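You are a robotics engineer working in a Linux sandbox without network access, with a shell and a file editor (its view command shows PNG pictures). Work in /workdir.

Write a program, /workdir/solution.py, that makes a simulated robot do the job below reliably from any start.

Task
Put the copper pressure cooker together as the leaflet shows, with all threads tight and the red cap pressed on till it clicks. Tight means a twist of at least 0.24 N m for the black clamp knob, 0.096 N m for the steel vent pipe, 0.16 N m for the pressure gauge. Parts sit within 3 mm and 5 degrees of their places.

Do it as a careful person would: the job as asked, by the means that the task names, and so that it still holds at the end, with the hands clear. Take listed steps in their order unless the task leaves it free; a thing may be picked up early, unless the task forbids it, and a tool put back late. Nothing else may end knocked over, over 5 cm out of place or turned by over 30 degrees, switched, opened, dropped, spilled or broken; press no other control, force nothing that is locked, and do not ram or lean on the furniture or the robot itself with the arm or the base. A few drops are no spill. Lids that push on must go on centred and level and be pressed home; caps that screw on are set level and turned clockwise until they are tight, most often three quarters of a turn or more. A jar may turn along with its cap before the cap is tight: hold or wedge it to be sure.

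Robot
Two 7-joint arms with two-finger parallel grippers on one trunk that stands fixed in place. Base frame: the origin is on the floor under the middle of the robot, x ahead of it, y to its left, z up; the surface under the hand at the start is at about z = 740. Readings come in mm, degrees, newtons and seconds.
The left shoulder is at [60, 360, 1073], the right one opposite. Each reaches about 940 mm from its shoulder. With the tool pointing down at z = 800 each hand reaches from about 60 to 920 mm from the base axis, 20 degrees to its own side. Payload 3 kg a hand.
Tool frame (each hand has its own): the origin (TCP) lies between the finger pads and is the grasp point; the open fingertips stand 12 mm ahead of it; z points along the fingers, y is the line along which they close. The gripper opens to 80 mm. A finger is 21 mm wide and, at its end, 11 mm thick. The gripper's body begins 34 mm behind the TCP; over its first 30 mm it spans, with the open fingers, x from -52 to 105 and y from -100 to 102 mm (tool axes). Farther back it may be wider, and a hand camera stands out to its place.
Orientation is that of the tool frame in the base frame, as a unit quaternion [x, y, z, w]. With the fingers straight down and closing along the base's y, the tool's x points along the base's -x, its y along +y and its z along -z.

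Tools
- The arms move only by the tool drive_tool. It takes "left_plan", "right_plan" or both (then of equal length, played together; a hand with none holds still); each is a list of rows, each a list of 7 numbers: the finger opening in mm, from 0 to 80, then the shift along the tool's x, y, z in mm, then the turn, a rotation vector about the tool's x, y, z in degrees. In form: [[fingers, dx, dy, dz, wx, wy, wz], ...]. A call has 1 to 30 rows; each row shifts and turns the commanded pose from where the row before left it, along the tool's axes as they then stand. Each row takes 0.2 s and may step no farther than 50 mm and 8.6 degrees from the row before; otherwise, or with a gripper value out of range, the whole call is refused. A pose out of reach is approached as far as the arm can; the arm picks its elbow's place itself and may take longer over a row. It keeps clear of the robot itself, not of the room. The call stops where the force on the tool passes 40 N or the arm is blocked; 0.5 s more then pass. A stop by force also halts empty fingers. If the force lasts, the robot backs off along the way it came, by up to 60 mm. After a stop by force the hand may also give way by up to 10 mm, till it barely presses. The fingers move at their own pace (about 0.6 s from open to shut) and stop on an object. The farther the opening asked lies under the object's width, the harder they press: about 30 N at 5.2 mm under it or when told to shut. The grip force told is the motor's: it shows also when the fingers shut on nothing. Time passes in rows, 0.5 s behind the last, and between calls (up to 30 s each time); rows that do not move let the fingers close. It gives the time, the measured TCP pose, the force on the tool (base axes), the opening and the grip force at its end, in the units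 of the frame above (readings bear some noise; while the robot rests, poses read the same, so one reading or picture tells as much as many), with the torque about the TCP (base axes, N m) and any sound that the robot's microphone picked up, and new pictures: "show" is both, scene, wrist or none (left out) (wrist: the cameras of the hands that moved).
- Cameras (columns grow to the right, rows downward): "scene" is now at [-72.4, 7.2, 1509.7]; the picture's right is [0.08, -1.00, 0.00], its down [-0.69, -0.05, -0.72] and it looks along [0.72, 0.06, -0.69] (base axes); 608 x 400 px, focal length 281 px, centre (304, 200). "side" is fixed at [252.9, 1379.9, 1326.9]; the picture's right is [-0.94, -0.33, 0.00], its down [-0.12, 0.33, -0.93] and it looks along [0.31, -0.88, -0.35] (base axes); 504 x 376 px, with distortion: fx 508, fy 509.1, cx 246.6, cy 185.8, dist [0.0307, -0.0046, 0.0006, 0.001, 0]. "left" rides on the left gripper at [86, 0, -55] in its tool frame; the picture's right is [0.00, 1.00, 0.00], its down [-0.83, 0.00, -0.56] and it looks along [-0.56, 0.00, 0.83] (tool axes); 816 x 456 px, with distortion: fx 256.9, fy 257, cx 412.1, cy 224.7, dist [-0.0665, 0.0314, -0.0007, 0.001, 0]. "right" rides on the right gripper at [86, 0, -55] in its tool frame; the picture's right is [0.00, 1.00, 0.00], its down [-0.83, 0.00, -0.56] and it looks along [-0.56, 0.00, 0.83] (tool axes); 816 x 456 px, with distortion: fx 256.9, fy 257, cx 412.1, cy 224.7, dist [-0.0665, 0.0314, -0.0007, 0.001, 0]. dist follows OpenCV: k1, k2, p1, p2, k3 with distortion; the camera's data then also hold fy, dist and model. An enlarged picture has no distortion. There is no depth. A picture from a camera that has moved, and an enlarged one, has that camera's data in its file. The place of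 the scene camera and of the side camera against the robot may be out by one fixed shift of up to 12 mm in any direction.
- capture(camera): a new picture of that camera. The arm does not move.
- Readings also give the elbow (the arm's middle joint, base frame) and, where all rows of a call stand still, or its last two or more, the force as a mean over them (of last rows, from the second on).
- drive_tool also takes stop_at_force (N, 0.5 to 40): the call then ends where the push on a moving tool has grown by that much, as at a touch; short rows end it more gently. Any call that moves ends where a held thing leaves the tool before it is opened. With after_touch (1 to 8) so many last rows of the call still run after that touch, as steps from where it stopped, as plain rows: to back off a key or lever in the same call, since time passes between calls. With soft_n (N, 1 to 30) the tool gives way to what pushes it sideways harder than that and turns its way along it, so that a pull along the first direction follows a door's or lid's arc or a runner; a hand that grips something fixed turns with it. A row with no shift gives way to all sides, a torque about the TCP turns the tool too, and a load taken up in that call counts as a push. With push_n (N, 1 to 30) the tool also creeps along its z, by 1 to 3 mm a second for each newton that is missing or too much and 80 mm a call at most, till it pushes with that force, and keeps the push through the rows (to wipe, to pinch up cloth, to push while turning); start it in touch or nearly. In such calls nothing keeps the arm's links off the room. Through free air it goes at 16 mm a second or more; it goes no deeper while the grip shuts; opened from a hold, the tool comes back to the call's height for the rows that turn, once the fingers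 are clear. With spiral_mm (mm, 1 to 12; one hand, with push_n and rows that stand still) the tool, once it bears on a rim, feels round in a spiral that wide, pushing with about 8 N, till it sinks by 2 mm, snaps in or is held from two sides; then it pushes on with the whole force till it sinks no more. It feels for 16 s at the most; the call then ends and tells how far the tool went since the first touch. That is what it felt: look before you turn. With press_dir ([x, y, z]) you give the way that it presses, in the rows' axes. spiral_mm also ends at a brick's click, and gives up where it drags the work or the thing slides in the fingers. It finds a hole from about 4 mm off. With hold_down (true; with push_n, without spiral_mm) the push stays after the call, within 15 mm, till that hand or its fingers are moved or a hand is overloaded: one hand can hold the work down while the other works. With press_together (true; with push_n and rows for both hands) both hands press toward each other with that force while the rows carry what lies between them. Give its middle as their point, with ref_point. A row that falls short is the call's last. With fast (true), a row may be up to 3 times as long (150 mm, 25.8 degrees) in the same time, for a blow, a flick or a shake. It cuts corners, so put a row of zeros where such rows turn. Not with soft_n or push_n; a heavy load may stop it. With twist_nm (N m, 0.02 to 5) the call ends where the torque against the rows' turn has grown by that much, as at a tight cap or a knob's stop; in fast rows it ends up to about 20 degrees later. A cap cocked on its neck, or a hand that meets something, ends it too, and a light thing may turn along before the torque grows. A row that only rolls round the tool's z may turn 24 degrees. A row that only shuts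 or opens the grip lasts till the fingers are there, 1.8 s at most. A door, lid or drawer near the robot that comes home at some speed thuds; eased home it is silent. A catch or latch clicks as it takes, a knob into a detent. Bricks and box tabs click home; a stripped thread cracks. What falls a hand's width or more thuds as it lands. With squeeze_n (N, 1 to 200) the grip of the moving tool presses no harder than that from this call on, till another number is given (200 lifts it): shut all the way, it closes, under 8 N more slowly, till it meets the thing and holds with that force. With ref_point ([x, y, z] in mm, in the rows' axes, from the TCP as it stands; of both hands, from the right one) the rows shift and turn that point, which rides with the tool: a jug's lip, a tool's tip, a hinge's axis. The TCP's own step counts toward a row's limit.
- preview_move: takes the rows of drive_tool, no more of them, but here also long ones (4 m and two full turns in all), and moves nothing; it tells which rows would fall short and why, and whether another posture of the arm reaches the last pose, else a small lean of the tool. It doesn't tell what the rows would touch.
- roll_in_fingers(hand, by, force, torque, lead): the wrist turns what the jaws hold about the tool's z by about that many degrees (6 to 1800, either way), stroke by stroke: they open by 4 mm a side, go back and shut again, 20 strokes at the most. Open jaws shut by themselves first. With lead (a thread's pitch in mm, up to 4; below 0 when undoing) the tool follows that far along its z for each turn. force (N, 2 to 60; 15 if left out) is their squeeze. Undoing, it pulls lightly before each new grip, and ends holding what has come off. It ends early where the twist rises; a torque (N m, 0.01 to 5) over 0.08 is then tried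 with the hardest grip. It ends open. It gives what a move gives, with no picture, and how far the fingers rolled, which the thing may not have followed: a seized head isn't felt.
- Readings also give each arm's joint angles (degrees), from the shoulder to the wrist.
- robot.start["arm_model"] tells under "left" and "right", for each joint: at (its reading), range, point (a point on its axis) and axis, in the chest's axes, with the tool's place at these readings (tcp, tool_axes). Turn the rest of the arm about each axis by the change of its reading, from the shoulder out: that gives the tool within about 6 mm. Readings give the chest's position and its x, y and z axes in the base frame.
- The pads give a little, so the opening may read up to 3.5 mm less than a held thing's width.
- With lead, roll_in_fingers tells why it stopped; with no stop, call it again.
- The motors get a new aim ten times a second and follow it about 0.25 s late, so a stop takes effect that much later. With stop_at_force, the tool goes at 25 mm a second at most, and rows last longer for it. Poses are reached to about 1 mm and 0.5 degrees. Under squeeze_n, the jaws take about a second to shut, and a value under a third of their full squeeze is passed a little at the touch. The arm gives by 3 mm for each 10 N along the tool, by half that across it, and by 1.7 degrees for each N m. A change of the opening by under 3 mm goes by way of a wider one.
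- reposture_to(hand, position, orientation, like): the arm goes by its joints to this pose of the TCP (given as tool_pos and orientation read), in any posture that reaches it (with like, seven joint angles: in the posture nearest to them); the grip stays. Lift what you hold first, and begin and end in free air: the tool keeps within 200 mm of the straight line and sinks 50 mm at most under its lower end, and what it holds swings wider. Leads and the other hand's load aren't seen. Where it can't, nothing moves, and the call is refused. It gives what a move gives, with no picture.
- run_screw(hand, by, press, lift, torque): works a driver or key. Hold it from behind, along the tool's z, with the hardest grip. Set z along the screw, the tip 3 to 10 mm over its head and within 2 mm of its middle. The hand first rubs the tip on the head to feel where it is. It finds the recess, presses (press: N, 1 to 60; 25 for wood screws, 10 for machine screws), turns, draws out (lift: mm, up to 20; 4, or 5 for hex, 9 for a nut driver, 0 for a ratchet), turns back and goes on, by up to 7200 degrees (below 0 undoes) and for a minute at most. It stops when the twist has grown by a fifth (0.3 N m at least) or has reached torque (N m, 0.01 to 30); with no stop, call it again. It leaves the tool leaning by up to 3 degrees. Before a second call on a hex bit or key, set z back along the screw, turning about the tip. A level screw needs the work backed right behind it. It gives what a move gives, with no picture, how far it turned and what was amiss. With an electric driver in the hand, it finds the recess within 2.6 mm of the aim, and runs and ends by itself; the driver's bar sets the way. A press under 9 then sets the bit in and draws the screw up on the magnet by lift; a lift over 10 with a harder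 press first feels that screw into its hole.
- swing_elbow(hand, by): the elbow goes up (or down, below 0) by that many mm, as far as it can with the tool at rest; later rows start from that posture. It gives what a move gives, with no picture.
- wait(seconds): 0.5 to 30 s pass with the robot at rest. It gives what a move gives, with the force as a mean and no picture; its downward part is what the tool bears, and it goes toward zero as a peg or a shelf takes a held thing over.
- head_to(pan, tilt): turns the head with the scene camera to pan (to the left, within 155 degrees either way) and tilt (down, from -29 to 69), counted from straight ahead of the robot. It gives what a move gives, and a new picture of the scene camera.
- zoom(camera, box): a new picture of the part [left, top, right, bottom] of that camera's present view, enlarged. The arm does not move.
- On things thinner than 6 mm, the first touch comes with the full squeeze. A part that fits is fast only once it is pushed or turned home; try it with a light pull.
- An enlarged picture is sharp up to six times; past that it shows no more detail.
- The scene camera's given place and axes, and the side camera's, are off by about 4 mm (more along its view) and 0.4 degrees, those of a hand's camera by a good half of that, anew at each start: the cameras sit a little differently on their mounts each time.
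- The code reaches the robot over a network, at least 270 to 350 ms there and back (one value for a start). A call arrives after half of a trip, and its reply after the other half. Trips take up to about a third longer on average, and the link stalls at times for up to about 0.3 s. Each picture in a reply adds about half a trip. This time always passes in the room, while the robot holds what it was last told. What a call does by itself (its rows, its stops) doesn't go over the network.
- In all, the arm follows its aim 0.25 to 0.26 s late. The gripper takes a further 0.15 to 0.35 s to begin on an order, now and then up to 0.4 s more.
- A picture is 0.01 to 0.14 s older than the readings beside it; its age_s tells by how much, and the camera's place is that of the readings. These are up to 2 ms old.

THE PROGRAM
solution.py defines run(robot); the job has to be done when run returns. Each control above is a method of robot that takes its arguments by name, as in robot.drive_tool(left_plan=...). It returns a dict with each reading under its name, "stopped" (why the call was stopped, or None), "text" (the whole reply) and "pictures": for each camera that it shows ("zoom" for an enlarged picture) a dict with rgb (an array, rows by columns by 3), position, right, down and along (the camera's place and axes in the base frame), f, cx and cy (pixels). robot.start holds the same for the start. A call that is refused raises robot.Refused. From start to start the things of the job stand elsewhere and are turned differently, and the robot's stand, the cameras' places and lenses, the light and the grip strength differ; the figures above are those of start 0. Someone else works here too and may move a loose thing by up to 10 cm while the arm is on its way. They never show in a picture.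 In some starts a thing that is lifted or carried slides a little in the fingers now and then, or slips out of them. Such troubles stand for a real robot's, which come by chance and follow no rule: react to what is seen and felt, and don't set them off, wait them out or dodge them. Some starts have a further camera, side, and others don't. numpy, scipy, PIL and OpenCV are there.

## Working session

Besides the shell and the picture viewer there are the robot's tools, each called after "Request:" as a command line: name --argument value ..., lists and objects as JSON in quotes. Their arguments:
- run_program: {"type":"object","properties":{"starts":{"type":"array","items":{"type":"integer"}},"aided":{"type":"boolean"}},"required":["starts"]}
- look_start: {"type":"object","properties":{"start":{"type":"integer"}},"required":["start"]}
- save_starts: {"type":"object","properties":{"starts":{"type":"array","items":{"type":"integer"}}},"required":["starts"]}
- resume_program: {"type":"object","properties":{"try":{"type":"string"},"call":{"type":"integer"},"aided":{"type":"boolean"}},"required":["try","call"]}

Start 0 reads:
time_s: 0.0
left_tool_pos: [471.7, 226.4, 1046.7]
left_orientation: [0.0, 1.0, 0.0, 0.0]
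left_ft_force: [0.3, -0.4, -0.5]
left_wrist_torque: [-0.02, -0.02, -0.02]
left_grip_width: 79.8
left_grip_force: 0.1
left_joint angles: [9.4, -18.4, 8.2, 142.0, 3.1, 56.3, 15.5]
left_elbow: [34.1, 351.2, 1401.8]
right_tool_pos: [652.8, -195.1, 1120.3]
right_orientation: [0.0, 1.0, 0.0, 0.0]
right_ft_force: [-0.1, -0.3, 0.0]
right_wrist_torque: [-0.02, -0.05, -0.01]
right_grip_width: 80.0
right_grip_force: 0.1
right_joint angles: [11.3, 10.2, 4.6, 98.1, -0.8, 71.7, 16.1]
right_elbow: [189.4, -324.5, 1368.2]
chest position: [0.1, -0.1, 1073.0]
chest axes: [[1.0, -0.0002, 0.0], [0.0002, 1.0, 0.0], [0.0, 0.0, 1.0]]
head pan, tilt: [4.4, 43.8]
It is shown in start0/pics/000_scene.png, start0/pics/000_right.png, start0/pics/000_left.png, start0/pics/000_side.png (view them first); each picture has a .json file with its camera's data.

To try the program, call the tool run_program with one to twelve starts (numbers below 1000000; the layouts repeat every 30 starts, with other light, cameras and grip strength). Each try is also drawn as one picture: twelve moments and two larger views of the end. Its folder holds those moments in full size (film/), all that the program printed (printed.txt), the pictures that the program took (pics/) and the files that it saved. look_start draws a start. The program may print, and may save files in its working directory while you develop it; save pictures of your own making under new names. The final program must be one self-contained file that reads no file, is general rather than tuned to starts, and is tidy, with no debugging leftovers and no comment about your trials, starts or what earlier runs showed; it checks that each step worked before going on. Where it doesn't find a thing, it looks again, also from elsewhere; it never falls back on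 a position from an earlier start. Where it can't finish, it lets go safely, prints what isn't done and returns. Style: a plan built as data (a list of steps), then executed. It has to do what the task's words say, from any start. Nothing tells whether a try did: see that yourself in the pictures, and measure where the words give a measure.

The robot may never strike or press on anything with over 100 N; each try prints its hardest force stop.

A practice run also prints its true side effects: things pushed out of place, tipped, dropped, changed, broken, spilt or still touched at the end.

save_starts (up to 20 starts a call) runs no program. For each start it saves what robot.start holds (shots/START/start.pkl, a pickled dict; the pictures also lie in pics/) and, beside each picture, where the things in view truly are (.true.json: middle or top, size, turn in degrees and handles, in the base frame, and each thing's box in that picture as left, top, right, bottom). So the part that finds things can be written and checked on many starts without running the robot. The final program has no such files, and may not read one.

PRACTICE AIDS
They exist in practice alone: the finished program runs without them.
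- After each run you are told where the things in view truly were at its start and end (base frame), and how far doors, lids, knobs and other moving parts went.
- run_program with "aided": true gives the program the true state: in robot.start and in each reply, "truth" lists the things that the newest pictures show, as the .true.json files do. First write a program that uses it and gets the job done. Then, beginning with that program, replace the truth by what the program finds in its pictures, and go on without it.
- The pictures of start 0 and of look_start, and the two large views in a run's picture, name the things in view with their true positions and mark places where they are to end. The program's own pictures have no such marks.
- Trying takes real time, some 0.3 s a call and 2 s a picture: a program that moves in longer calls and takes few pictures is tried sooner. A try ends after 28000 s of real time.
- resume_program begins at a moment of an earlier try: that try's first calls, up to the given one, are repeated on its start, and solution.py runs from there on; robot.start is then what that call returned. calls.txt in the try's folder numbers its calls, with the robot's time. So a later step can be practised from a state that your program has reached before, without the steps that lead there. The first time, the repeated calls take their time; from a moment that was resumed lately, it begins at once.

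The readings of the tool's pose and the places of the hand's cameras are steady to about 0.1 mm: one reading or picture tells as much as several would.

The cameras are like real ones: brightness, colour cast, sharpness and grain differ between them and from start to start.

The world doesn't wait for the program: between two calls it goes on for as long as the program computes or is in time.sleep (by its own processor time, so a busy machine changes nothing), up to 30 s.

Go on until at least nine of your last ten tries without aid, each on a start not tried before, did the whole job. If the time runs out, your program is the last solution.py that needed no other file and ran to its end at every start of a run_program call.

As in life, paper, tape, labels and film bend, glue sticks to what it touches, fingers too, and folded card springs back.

```bash
cd /workdir; ls -laR . | head -50; cat start0/pics/*.json; nproc; free -g; python3 -c "import numpy, scipy, cv2, PIL; print(numpy.__version__, scipy.__version__, cv2.__version__, PIL.__version__)"; python3 --version
```

```text
.:
total 16
drwxr-xr-x  4 agent agent 4096 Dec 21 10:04 .
drwxr-xr-x 22 root  root  4096 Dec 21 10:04 ..
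drwxr-xr-x  2 agent agent 4096 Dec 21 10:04 pics
drwxr-xr-x  3 agent agent 4096 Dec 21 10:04 start0

./pics:
total 8
drwxr-xr-x 2 agent agent 4096 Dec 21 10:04 .
drwxr-xr-x 4 agent agent 4096 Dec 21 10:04 ..

./start0:
total 12
drwxr-xr-x 3 agent agent 4096 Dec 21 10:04 .
drwxr-xr-x 4 agent agent 4096 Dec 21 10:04 ..
drwxr-xr-x 2 agent agent 4096 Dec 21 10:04 pics

./start0/pics:
total 1472
drwxr-xr-x 2 agent agent   4096 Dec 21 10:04 .
drwxr-xr-x 3 agent agent   4096 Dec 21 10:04 ..
-rw-r--r-- 1 agent agent    270 Jan  1  1970 000_left.json
-rw-r--r-- 1 agent agent 422545 Jan  1  1970 000_left.png
-rw-r--r-- 1 agent agent    273 Jan  1  1970 000_right.json
-rw-r--r-- 1 agent agent 449930 Jan  1  1970 000_right.png
-rw-r--r-- 1 agent agent    193 Jan  1  1970 000_scene.json
-rw-r--r-- 1 agent agent 338875 Jan  1  1970 000_scene.png
-rw-r--r-- 1 agent agent    273 Jan  1  1970 000_side.json
-rw-r--r-- 1 agent agent 262334 Jan  1  1970 000_side.png
{"position": [386.0, 226.2, 1100.9], "right": [0.001, 1.0, -0.002], "down": [0.8262, 0.0003, 0.5633], "along": [0.5633, -0.0023, -0.8262], "f": 256.9, "cx": 412.1, "cy": 224.7, "fy": 257.0, "dist": [-0.0665, 0.0314, -0.0007, 0.001, 0], "model": "radial", "age_s": 0.045}{"position": [568.1, -195.6, 1175.2], "right": [0.0011, 1.0, -0.0022], "down": [0.8263, 0.0004, 0.5631], "along": [0.5631, -0.0025, -0.8263], "f": 256.9, "cx": 412.1, "cy": 224.7, "fy": 257.0, "dist": [-0.0665, 0.0314, -0.0007, 0.001, 0], "model": "radial", "age_s": 0.052}{"position": [-72.4, 7.2, 1509.7], "right": [0.0773, -0.997, 0.0], "down": [-0.6896, -0.0534, -0.7223], "along": [0.7201, 0.0558, -0.6916], "f": 280.9, "cx": 304.0, "cy": 200.0, "age_s": 0.049}{"position": [252.9, 1379.9, 1326.9], "right": [-0.9434, -0.3317, 0.0], "down": [-0.1177, 0.3349, -0.9349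], "along": [0.3101, -0.8819, -0.355], "f": 508.0, "cx": 246.6, "cy": 185.8, "fy": 509.1, "dist": [0.0307, -0.0046, 0.0006, 0.001, 0], "model": "radial", "age_s": 0.04}2
               total        used        free      shared  buff/cache   available
Mem:               3           0           3           0           0           3
Swap:              0           0           0
2.3.5 1.16.1 4.12.0 12.3.0
Python 3.13.15
```

View /workdir/start0/pics/000_scene.png

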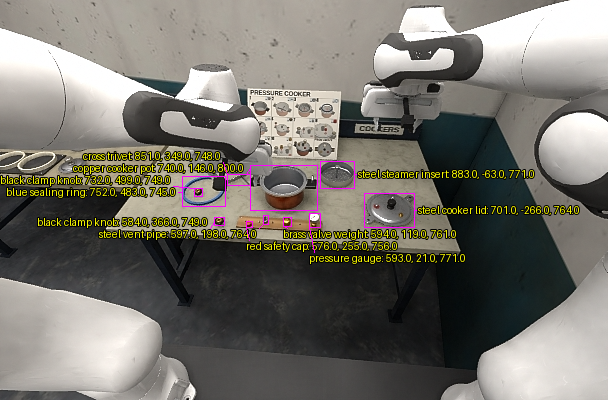

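View /workdir/start0/pics/000_right.png

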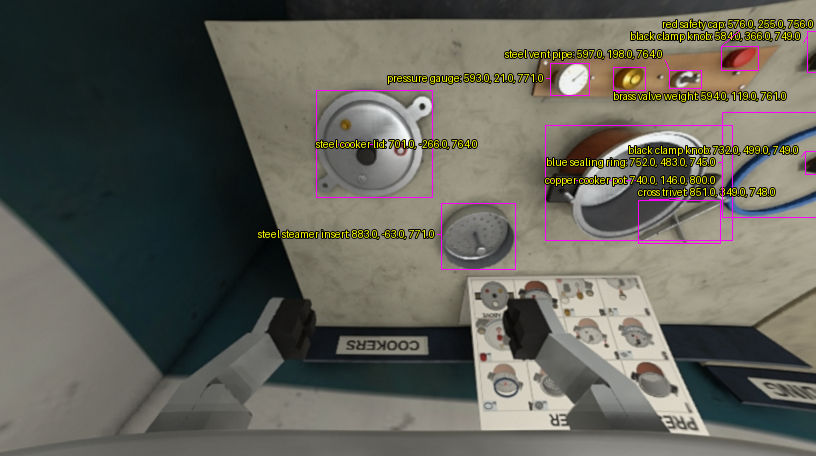

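View /workdir/start0/pics/000_left.png

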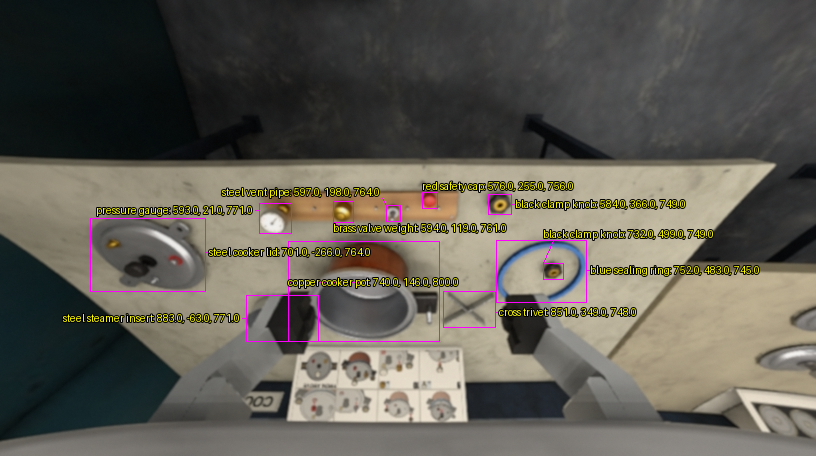

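View /workdir/start0/pics/000_side.png

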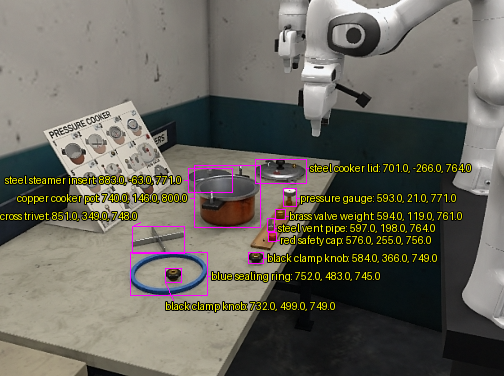

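Request:
save_starts --starts '[0,1,2,3,4,5,6,7,8,9,10,11,12,13,14,15,16,17,18,19]'

```text
shots/0: start.pkl, pics/000_scene.true.json, pics/000_right.true.json, pics/000_left.true.json, pics/000_side.true.json
shots/1: start.pkl, pics/000_scene.true.json, pics/000_right.true.json, pics/000_left.true.json, pics/000_side.true.json
shots/2: start.pkl, pics/000_scene.true.json, pics/000_right.true.json, pics/000_left.true.json, pics/000_side.true.json
shots/3: start.pkl, pics/000_scene.true.json, pics/000_right.true.json, pics/000_left.true.json, pics/000_side.true.json
shots/4: start.pkl, pics/000_scene.true.json, pics/000_right.true.json, pics/000_left.true.json, pics/000_side.true.json
shots/5: start.pkl, pics/000_scene.true.json, pics/000_right.true.json, pics/000_left.true.json, pics/000_side.true.json
shots/6: start.pkl, pics/000_scene.true.json, pics/000_right.true.json, pics/000_left.true.json, pics/000_side.true.json
shots/7: start.pkl, pics/000_scene.true.json, pics/000_right.true.json, pics/000_left.true.json, pics/000_side.true.json
shots/8: start.pkl, pics/000_scene.true.json, pics/000_right.true.json, pics/000_left.true.json, pics/000_side.true.json
shots/9: start.pkl, pics/000_scene.true.json, pics/000_right.true.json, pics/000_left.true.json, pics/000_side.true.json
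shots/10: start.pkl, pics/000_scene.true.json, pics/000_right.true.json, pics/000_left.true.json, pics/000_side.true.json
shots/11: start.pkl, pics/000_scene.true.json, pics/000_right.true.json, pics/000_left.true.json, pics/000_side.true.json
shots/12: start.pkl, pics/000_scene.true.json, pics/000_right.true.json, pics/000_left.true.json, pics/000_side.true.json
shots/13: start.pkl, pics/000_scene.true.json, pics/000_right.true.json, pics/000_left.true.json, pics/000_side.true.json
shots/14: start.pkl, pics/000_scene.true.json, pics/000_right.true.json, pics/000_left.true.json, pics/000_side.true.json
shots/15: start.pkl, pics/000_scene.true.json, pics/000_right.true.json, pics/000_left.true.json, pics/000_side.true.json
shots/16: start.pkl, pics/000_scene.true.json, pics/000_right.true.json, pics/000_left.true.json, pics/000_side.true.json
shots/17: start.pkl, pics/000_scene.true.json, pics/000_right.true.json, pics/000_left.true.json, pics/000_side.true.json
shots/18: start.pkl, pics/000_scene.true.json, pics/000_right.true.json, pics/000_left.true.json, pics/000_side.true.json
shots/19: start.pkl, pics/000_scene.true.json, pics/000_right.true.json, pics/000_left.true.json, pics/000_side.true.json
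```

```bash
cd /workdir; cat > solution.py <<'EOF'
import pickle
def run(robot):
    print(robot.start["text"])
    print({k:v for k,v in robot.start.items() if k not in ("pictures","text")})
    r = robot.zoom(camera="scene", box=[240,82,350,165])
    print(r["text"])
    r = robot.zoom(camera="scene", box=[245,85,300,125])
    r = robot.zoom(camera="scene", box=[290,85,345,125])
    r = robot.zoom(camera="scene", box=[245,120,300,160])
    r = robot.zoom(camera="scene", box=[290,120,345,160])
    r = robot.zoom(camera="right", box=[450,265,720,440])
    r = robot.zoom(camera="right", box=[305,80,445,205])
    r = robot.zoom(camera="left", box=[280,230,450,350])
    r = robot.zoom(camera="side", box=[170,150,320,270])
    print([m for m in dir(robot) if not m.startswith("_")])
EOF
```

```text
(no output)
```

Request:
run_program --starts '[0]' --aided true

```text
start 0: the program ran to its end; ended at 5 s after 9 calls; force stops 0; side effects: none; picture: runs/002_start0/film.png
truly, at the start (base frame, mm): copper cooker pot middle [740.0, 146.0, 800.0], turned -90.0 degrees; cross trivet middle [851.0, 349.0, 748.0], turned -47.0 degrees; steel steamer insert middle [883.0, -63.0, 771.0], turned -103.0 degrees; blue sealing ring middle [752.0, 483.0, 745.0], turned -65.0 degrees; steel cooker lid middle [701.0, -266.0, 764.0], turned 127.0 degrees; brass valve weight middle [594.0, 119.0, 761.0], turned -87.0 degrees; black clamp knob middle [584.0, 366.0, 749.0], turned -5.0 degrees; black clamp knob middle [732.0, 499.0, 749.0], turned 54.0 degrees; steel vent pipe middle [597.0, 198.0, 764.0], turned -106.0 degrees; red safety cap middle [576.0, 255.0, 756.0], turned 15.0 degrees; pressure gauge middle [593.0, 21.0, 771.0], turned -90.0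 degrees
truly, at the end (base frame, mm): copper cooker pot middle [740.0, 146.0, 800.0], turned -90.0 degrees; cross trivet middle [851.0, 349.0, 748.0], turned -47.0 degrees; steel steamer insert middle [883.0, -63.0, 771.0], turned -103.0 degrees; blue sealing ring middle [752.0, 483.0, 745.0], turned -65.0 degrees; steel cooker lid middle [701.0, -266.0, 764.0], turned 127.0 degrees; brass valve weight middle [594.0, 119.0, 761.0], turned -87.0 degrees; black clamp knob middle [584.0, 366.0, 749.0], turned -5.0 degrees; black clamp knob middle [732.0, 499.0, 749.0], turned 54.0 degrees; steel vent pipe middle [597.0, 198.0, 764.0], turned -106.0 degrees; red safety cap middle [576.0, 255.0, 756.0], turned 15.0 degrees; pressure gauge middle [593.0, 21.0, 771.0], turned -90.0 degrees
: [701.0, -266.0, 764.0], 'size': [250.0, 180.0, 49.0], 'yaw': 127.0, 'tilt': 0, 'foot_top_z': [740.0, 789.0], 'handles': [[701.0, -266.0, 781.0]]}, {'name': 'brass valve weight', 'centre': [594.0, 119.0, 761.0], 'size': [27.0, 27.0, 26.0], 'yaw': -87.0, 'tilt': 0, 'foot_top_z': [748.0, 774.0]}, {'name': 'black clamp knob', 'centre': [584.0, 366.0, 749.0], 'size': [36.0, 36.0, 19.0], 'yaw': -5.0, 'tilt': 0, 'foot_top_z': [740.0, 759.0]}, {'name': 'black clamp knob', 'centre': [732.0, 499.0, 749.0], 'size': [36.0, 36.0, 19.0], 'yaw': 54.0, 'tilt': 0, 'foot_top_z': [740.0, 759.0]}, {'name': 'steel vent pipe', 'centre': [597.0, 198.0, 764.0], 'size': [20.0, 20.0, 32.0], 'yaw': -106.0, 'tilt': 0, 'foot_top_z': [748.0, 780.0]}, {'name': 'red safety cap', 'centre': [576.0, 255.0, 756.0], 'size': [21.0, 21.0, 16.0], 'yaw': 15.0, 'tilt': 0, 'foot_top_z': [748.0, 764.0]}, {'name': 'pressure gauge', 'centre': [593.0, 21.0, 771.0], 'size': [38.0, 38.0, 46.0], 'yaw': -90.0, 'tilt': 0, 'foot_top_z':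 [748.0, 794.0]}], 'arm_model': {'left': {'at': [9.44, -18.36, 8.22, 141.97, 3.11, 56.25, 15.5], 'range': [[-164.0, 164.0], [-99.0, 99.0], [-164.0, 164.0], [6.0, 174.0], [-164.0, 164.0], [-33.0, 179.0], [-209.0, 119.0]], 'point': [[60.0, 360.0, 0.0], [60.0, 360.0, 0.0], [-38.2, 376.3, 299.9], [36.3, 352.0, 325.6], [386.9, 250.0, 180.8], [386.9, 250.0, 180.8], [471.7, 226.5, 73.8]], 'axis': [[0.0, 0.0, -1.0], [0.164, 0.9865, 0.0], [0.3107, -0.0517, -0.9491], [0.2961, 0.9541, 0.045], [-0.8012, 0.2225, 0.5555], [0.2675, 0.9636, 0.0], [0.0, 0.0, 1.0]], 'slides': [False, False, False, False, False, False, False], 'tcp': [471.7, 226.5, -26.2], 'tool_axes': [[-1.0, 0.0002, 0.0], [0.0002, 1.0, 0.0], [0.0, 0.0, -1.0]]}, 'right': {'at': [11.34, 10.19, 4.57, 98.13, -0.85, 71.71, 16.11], 'range': [[-164.0, 164.0], [-99.0, 99.0], [-164.0, 164.0], [6.0, 174.0], [-164.0, 164.0], [-33.0, 179.0], [-209.0, 119.0]], 'point': [[60.0, -360.0, 0.0], [60.0, -360.0, 0.0], [114.8, -349.0, 311.0], [192.9, -326.6, 296.5], [568.4, -219.5, 254.3], [568.4, -219.5, 254.3], [653.0, -195.1, 147.3]], 'axis': [[0.0, 0.0, 1.0], [-0.1966, 0.9805, 0.0], [0.1735, 0.0348, 0.9842], [-0.2729, 0.962, 0.0141], [0.9122, 0.2634, -0.3138], [-0.2774, 0.9608, 0.0], [0.0, 0.0001, -1.0]], 'slides': [False, False, False, False, False, False, False], 'tcp': [653.0, -195.1, 47.3], 'tool_axes': [[-1.0, 0.0002, 0.0], [0.0002, 1.0, 0.0001], [0.0, 0.0001, -1.0]]}}}
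4.82 times; it has an f, cx and cy of its own
['Refused', 'start']
```

```bash
cd /workdir; ls -R runs | head -60; cat runs/002_start0/calls.txt; head -c 5000 runs/002_start0/printed.txt; cat shots/0/pics/000_scene.true.json
```

```text
runs:
002_start0

runs/002_start0:
calls.txt
film
film.png
pics
printed.txt
solution.py

runs/002_start0/film:
00_0s.png
01_0s.png
02_0s.png
03_0s.png
04_0s.png
05_0s.png
06_5s.png
07_5s.png
08_5s.png
09_5s.png
10_5s.png
11_5s.png

runs/002_start0/pics:
000_left.json
000_left.png
000_right.json
000_right.png
000_scene.json
000_scene.png
000_side.json
000_side.png
001_zoom.json
001_zoom.png
002_zoom.json
002_zoom.png
003_zoom.json
003_zoom.png
004_zoom.json
004_zoom.png
005_zoom.json
005_zoom.png
006_zoom.json
006_zoom.png
007_zoom.json
007_zoom.png
008_zoom.json
008_zoom.png
009_zoom.json
009_zoom.png
1 0.2 s zoom
2 0.8 s zoom
3 1.3 s zoom
4 1.9 s zoom
5 2.4 s zoom
6 2.9 s zoom
7 3.5 s zoom
8 4.0 s zoom
9 4.5 s zoom
time_s: 0.0
left_tool_pos: [471.7, 226.4, 1046.7]
left_orientation: [0.0, 1.0, 0.0, 0.0]
left_ft_force: [0.3, -0.4, -0.5]
left_wrist_torque: [-0.02, -0.02, -0.02]
left_grip_width: 79.8
left_grip_force: 0.1
left_joint angles: [9.4, -18.4, 8.2, 142.0, 3.1, 56.3, 15.5]
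left_elbow: [34.1, 351.2, 1401.8]
right_tool_pos: [652.8, -195.1, 1120.3]
right_orientation: [0.0, 1.0, 0.0, 0.0]
right_ft_force: [-0.1, -0.3, 0.0]
right_wrist_torque: [-0.02, -0.05, -0.01]
right_grip_width: 80.0
right_grip_force: 0.1
right_joint angles: [11.3, 10.2, 4.6, 98.1, -0.8, 71.7, 16.1]
right_elbow: [189.4, -324.5, 1368.2]
chest position: [0.1, -0.1, 1073.0]
chest axes: [[1.0, -0.0002, 0.0], [0.0002, 1.0, 0.0], [0.0, 0.0, 1.0]]
head pan, tilt: [4.4, 43.8]
{'stopped': None, 'time_s': 0.0, 'left_tool_pos': [471.7, 226.4, 1046.7], 'left_orientation': [0.0, 1.0, 0.0, 0.0], 'left_ft_force': [0.3, -0.4, -0.5], 'left_wrist_torque': [-0.02, -0.02, -0.02], 'left_grip_width': 79.8, 'left_grip_force': 0.1, 'left_joint angles': [9.4, -18.4, 8.2, 142.0, 3.1, 56.3, 15.5], 'left_elbow': [34.1, 351.2, 1401.8], 'right_tool_pos': [652.8, -195.1, 1120.3], 'right_orientation': [0.0, 1.0, 0.0, 0.0], 'right_ft_force': [-0.1, -0.3, 0.0], 'right_wrist_torque': [-0.02, -0.05, -0.01], 'right_grip_width': 80.0, 'right_grip_force': 0.1, 'right_joint angles': [11.3, 10.2, 4.6, 98.1, -0.8, 71.7, 16.1], 'right_elbow': [189.4, -324.5, 1368.2], 'chest position': [0.1, -0.1, 1073.0], 'chest axes': [[1.0, -0.0002, 0.0], [0.0002, 1.0, 0.0], [0.0, 0.0, 1.0]], 'head pan, tilt': [4.4, 43.8], 'truth': [{'name': 'copper cooker pot', 'centre': [740.0, 146.0, 800.0], 'size': [252.0, 181.0, 120.0], 'yaw': -90.0, 'tilt': 0, 'foot_top_z': [740.0, 860.0]}, {'name': 'cross trivet', 'centre': [851.0, 349.0, 748.0], 'size': [134.0, 134.0, 16.0], 'yaw': -47.0, 'tilt': 0, 'foot_top_z': [740.0, 756.0]}, {'name': 'steel steamer insert', 'centre': [883.0, -63.0, 771.0], 'size': [144.0, 144.0, 62.0], 'yaw': -103.0, 'tilt': 0, 'foot_top_z': [740.0, 802.0]}, {'name': 'blue sealing ring', 'centre': [752.0, 483.0, 745.0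], 'size': [171.0, 171.0, 11.0], 'yaw': -65.0, 'tilt': 0, 'foot_top_z': [740.0, 751.0]}, {'name': 'steel cooker lid', 'centre': [701.0, -266.0, 764.0], 'size': [250.0, 180.0, 49.0], 'yaw': 127.0, 'tilt': 0, 'foot_top_z': [740.0, 789.0], 'handles': [[701.0, -266.0, 781.0]]}, {'name': 'brass valve weight', 'centre': [594.0, 119.0, 761.0], 'size': [27.0, 27.0, 26.0], 'yaw': -87.0, 'tilt': 0, 'foot_top_z': [748.0, 774.0]}, {'name': 'black clamp knob', 'centre': [584.0, 366.0, 749.0], 'size': [36.0, 36.0, 19.0], 'yaw': -5.0, 'tilt': 0, 'foot_top_z': [740.0, 759.0]}, {'name': 'black clamp knob', 'centre': [732.0, 499.0, 749.0], 'size': [36.0, 36.0, 19.0], 'yaw': 54.0, 'tilt': 0, 'foot_top_z': [740.0, 759.0]}, {'name': 'steel vent pipe', 'centre': [597.0, 198.0, 764.0], 'size': [20.0, 20.0, 32.0], 'yaw': -106.0, 'tilt': 0, 'foot_top_z': [748.0, 780.0]}, {'name': 'red safety cap', 'centre': [576.0, 255.0, 756.0], 'size': [21.0, 21.0, 16.0], 'yaw': 15.0, 'tilt': 0, 'foot_top_z': [748.0, 764.0]}, {'name': 'pressure gauge', 'centre': [593.0, 21.0, 771.0], 'size': [38.0, 38.0, 46.0], 'yaw': -90.0, 'tilt': 0, 'foot_top_z': [748.0, 794.0]}], 'arm_model': {'left': {'at': [9.44, -18.36, 8.22, 141.97, 3.11, 56.25, 15.5], 'range': [[-164.0, 164.0], [-99.0, 99.0], [-164.0, 164.0], [6.0, 174.0], [-164.0, 164.0], [-33.0, 179.0], [-209.0, 119.0]], 'point': [[60.0, 360.0, 0.0], [60.0, 360.0, 0.0], [-38.2, 376.3, 299.9], [36.3, 352.0, 325.6], [386.9, 250.0, 180.8], [386.9, 250.0, 180.8], [471.7, 226.5, 73.8]], 'axis': [[0.0, 0.0, -1.0], [0.164, 0.9865, 0.0], [0.3107, -0.0517, -0.9491], [0.2961, 0.9541, 0.045], [-0.8012, 0.2225, 0.5555], [0.2675, 0.9636, 0.0], [0.0, 0.0, 1.0]], 'slides': [False, False, False, False, False, False, False], 'tcp': [471.7, 226.5, -26.2], 'tool_axes': [[-1.0, 0.0002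, 0.0], [0.0002, 1.0, 0.0], [0.0, 0.0, -1.0]]}, 'right': {'at': [11.34, 10.19, 4.57, 98.13, -0.85, 71.71, 16.11], 'range': [[-164.0, 164.0], [-99.0, 99.0], [-164.0, 164.0], [6.0, 174.0], [-164.0, 164.0], [-33.0, 179.0], [-209.0, 119.0]], 'point': [[60.0, -360.0, 0.0], [60.0, -360.0, 0.0], [114.8, -349.0, 311.0], [192.9, -326.6, 296.5], [568.4, -219.5, 254.3], [568.4, -219.5, 254.3], [653.0, -195.1, 147.3]], 'axis': [[0.0, 0.0, 1.0], [-0.1966, 0.9805, 0.0], [0.1735, 0.0348, 0.9842], [-0.2729, 0.962, 0.0141], [0.9122, 0.2634, -0.3138], [-0.2774, 0.9608, 0.0], [0.0, 0.0001, -1.0]], 'slides': [False, False, False, False, False, False, False], 'tcp': [653.0, -195.1, 47.3], 'tool_axes': [[-1.0, 0.0002, 0.0], [0.0002, 1.0, 0.0001], [0.0, 0.0001, -1.0]]}}}
4.82 times; it has an f, cx and cy of its own
['Refused', 'start']
{"time_s": 0.0, "things": [{"name": "copper cooker pot", "centre": [740.0, 146.0, 800.0], "size": [252.0, 181.0, 120.0], "yaw": -90.0, "tilt": 0, "foot_top_z": [740.0, 860.0], "box": [250, 165, 317, 210]}, {"name": "cross trivet", "centre": [851.0, 349.0, 748.0], "size": [134.0, 134.0, 16.0], "yaw": -47.0, "tilt": 0, "foot_top_z": [740.0, 756.0], "box": [227, 174, 250, 185]}, {"name": "steel steamer insert", "centre": [883.0, -63.0, 771.0], "size": [144.0, 144.0, 62.0], "yaw": -103.0, "tilt": 0, "foot_top_z": [740.0, 802.0], "box": [320, 161, 354, 188]}, {"name": "blue sealing ring", "centre": [752.0, 483.0, 745.0], "size": [171.0, 171.0, 11.0], "yaw": -65.0, "tilt": 0, "foot_top_z": [740.0, 751.0], "box": [182, 176, 225, 206]}, {"name": "steel cooker lid", "centre": [701.0, -266.0, 764.0], "size": [250.0, 180.0, 49.0], "yaw": 127.0, "tilt": 0, "foot_top_z": [740.0, 789.0], "handles": [[701.0, -266.0, 781.0]], "box": [364, 193, 414, 227]}, {"name": "brass valve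 weight", "centre": [594.0, 119.0, 761.0], "size": [27.0, 27.0, 26.0], "yaw": -87.0, "tilt": 0, "foot_top_z": [748.0, 774.0], "box": [283, 217, 291, 226]}, {"name": "black clamp knob", "centre": [584.0, 366.0, 749.0], "size": [36.0, 36.0, 19.0], "yaw": -5.0, "tilt": 0, "foot_top_z": [740.0, 759.0], "box": [214, 217, 224, 225]}, {"name": "black clamp knob", "centre": [732.0, 499.0, 749.0], "size": [36.0, 36.0, 19.0], "yaw": 54.0, "tilt": 0, "foot_top_z": [740.0, 759.0], "box": [194, 188, 202, 196]}, {"name": "steel vent pipe", "centre": [597.0, 198.0, 764.0], "size": [20.0, 20.0, 32.0], "yaw": -106.0, "tilt": 0, "foot_top_z": [748.0, 780.0], "box": [263, 215, 268, 224]}, {"name": "red safety cap", "centre": [576.0, 255.0, 756.0], "size": [21.0, 21.0, 16.0], "yaw": 15.0, "tilt": 0, "foot_top_z": [748.0, 764.0], "box": [246, 221, 252, 227]}, {"name": "pressure gauge", "centre": [593.0, 21.0, 771.0], "size": [38.0, 38.0, 46.0], "yaw": -90.0, "tilt": 0, "foot_top_z": [748.0, 794.0], "box": [309, 213, 320, 227]}]}
```

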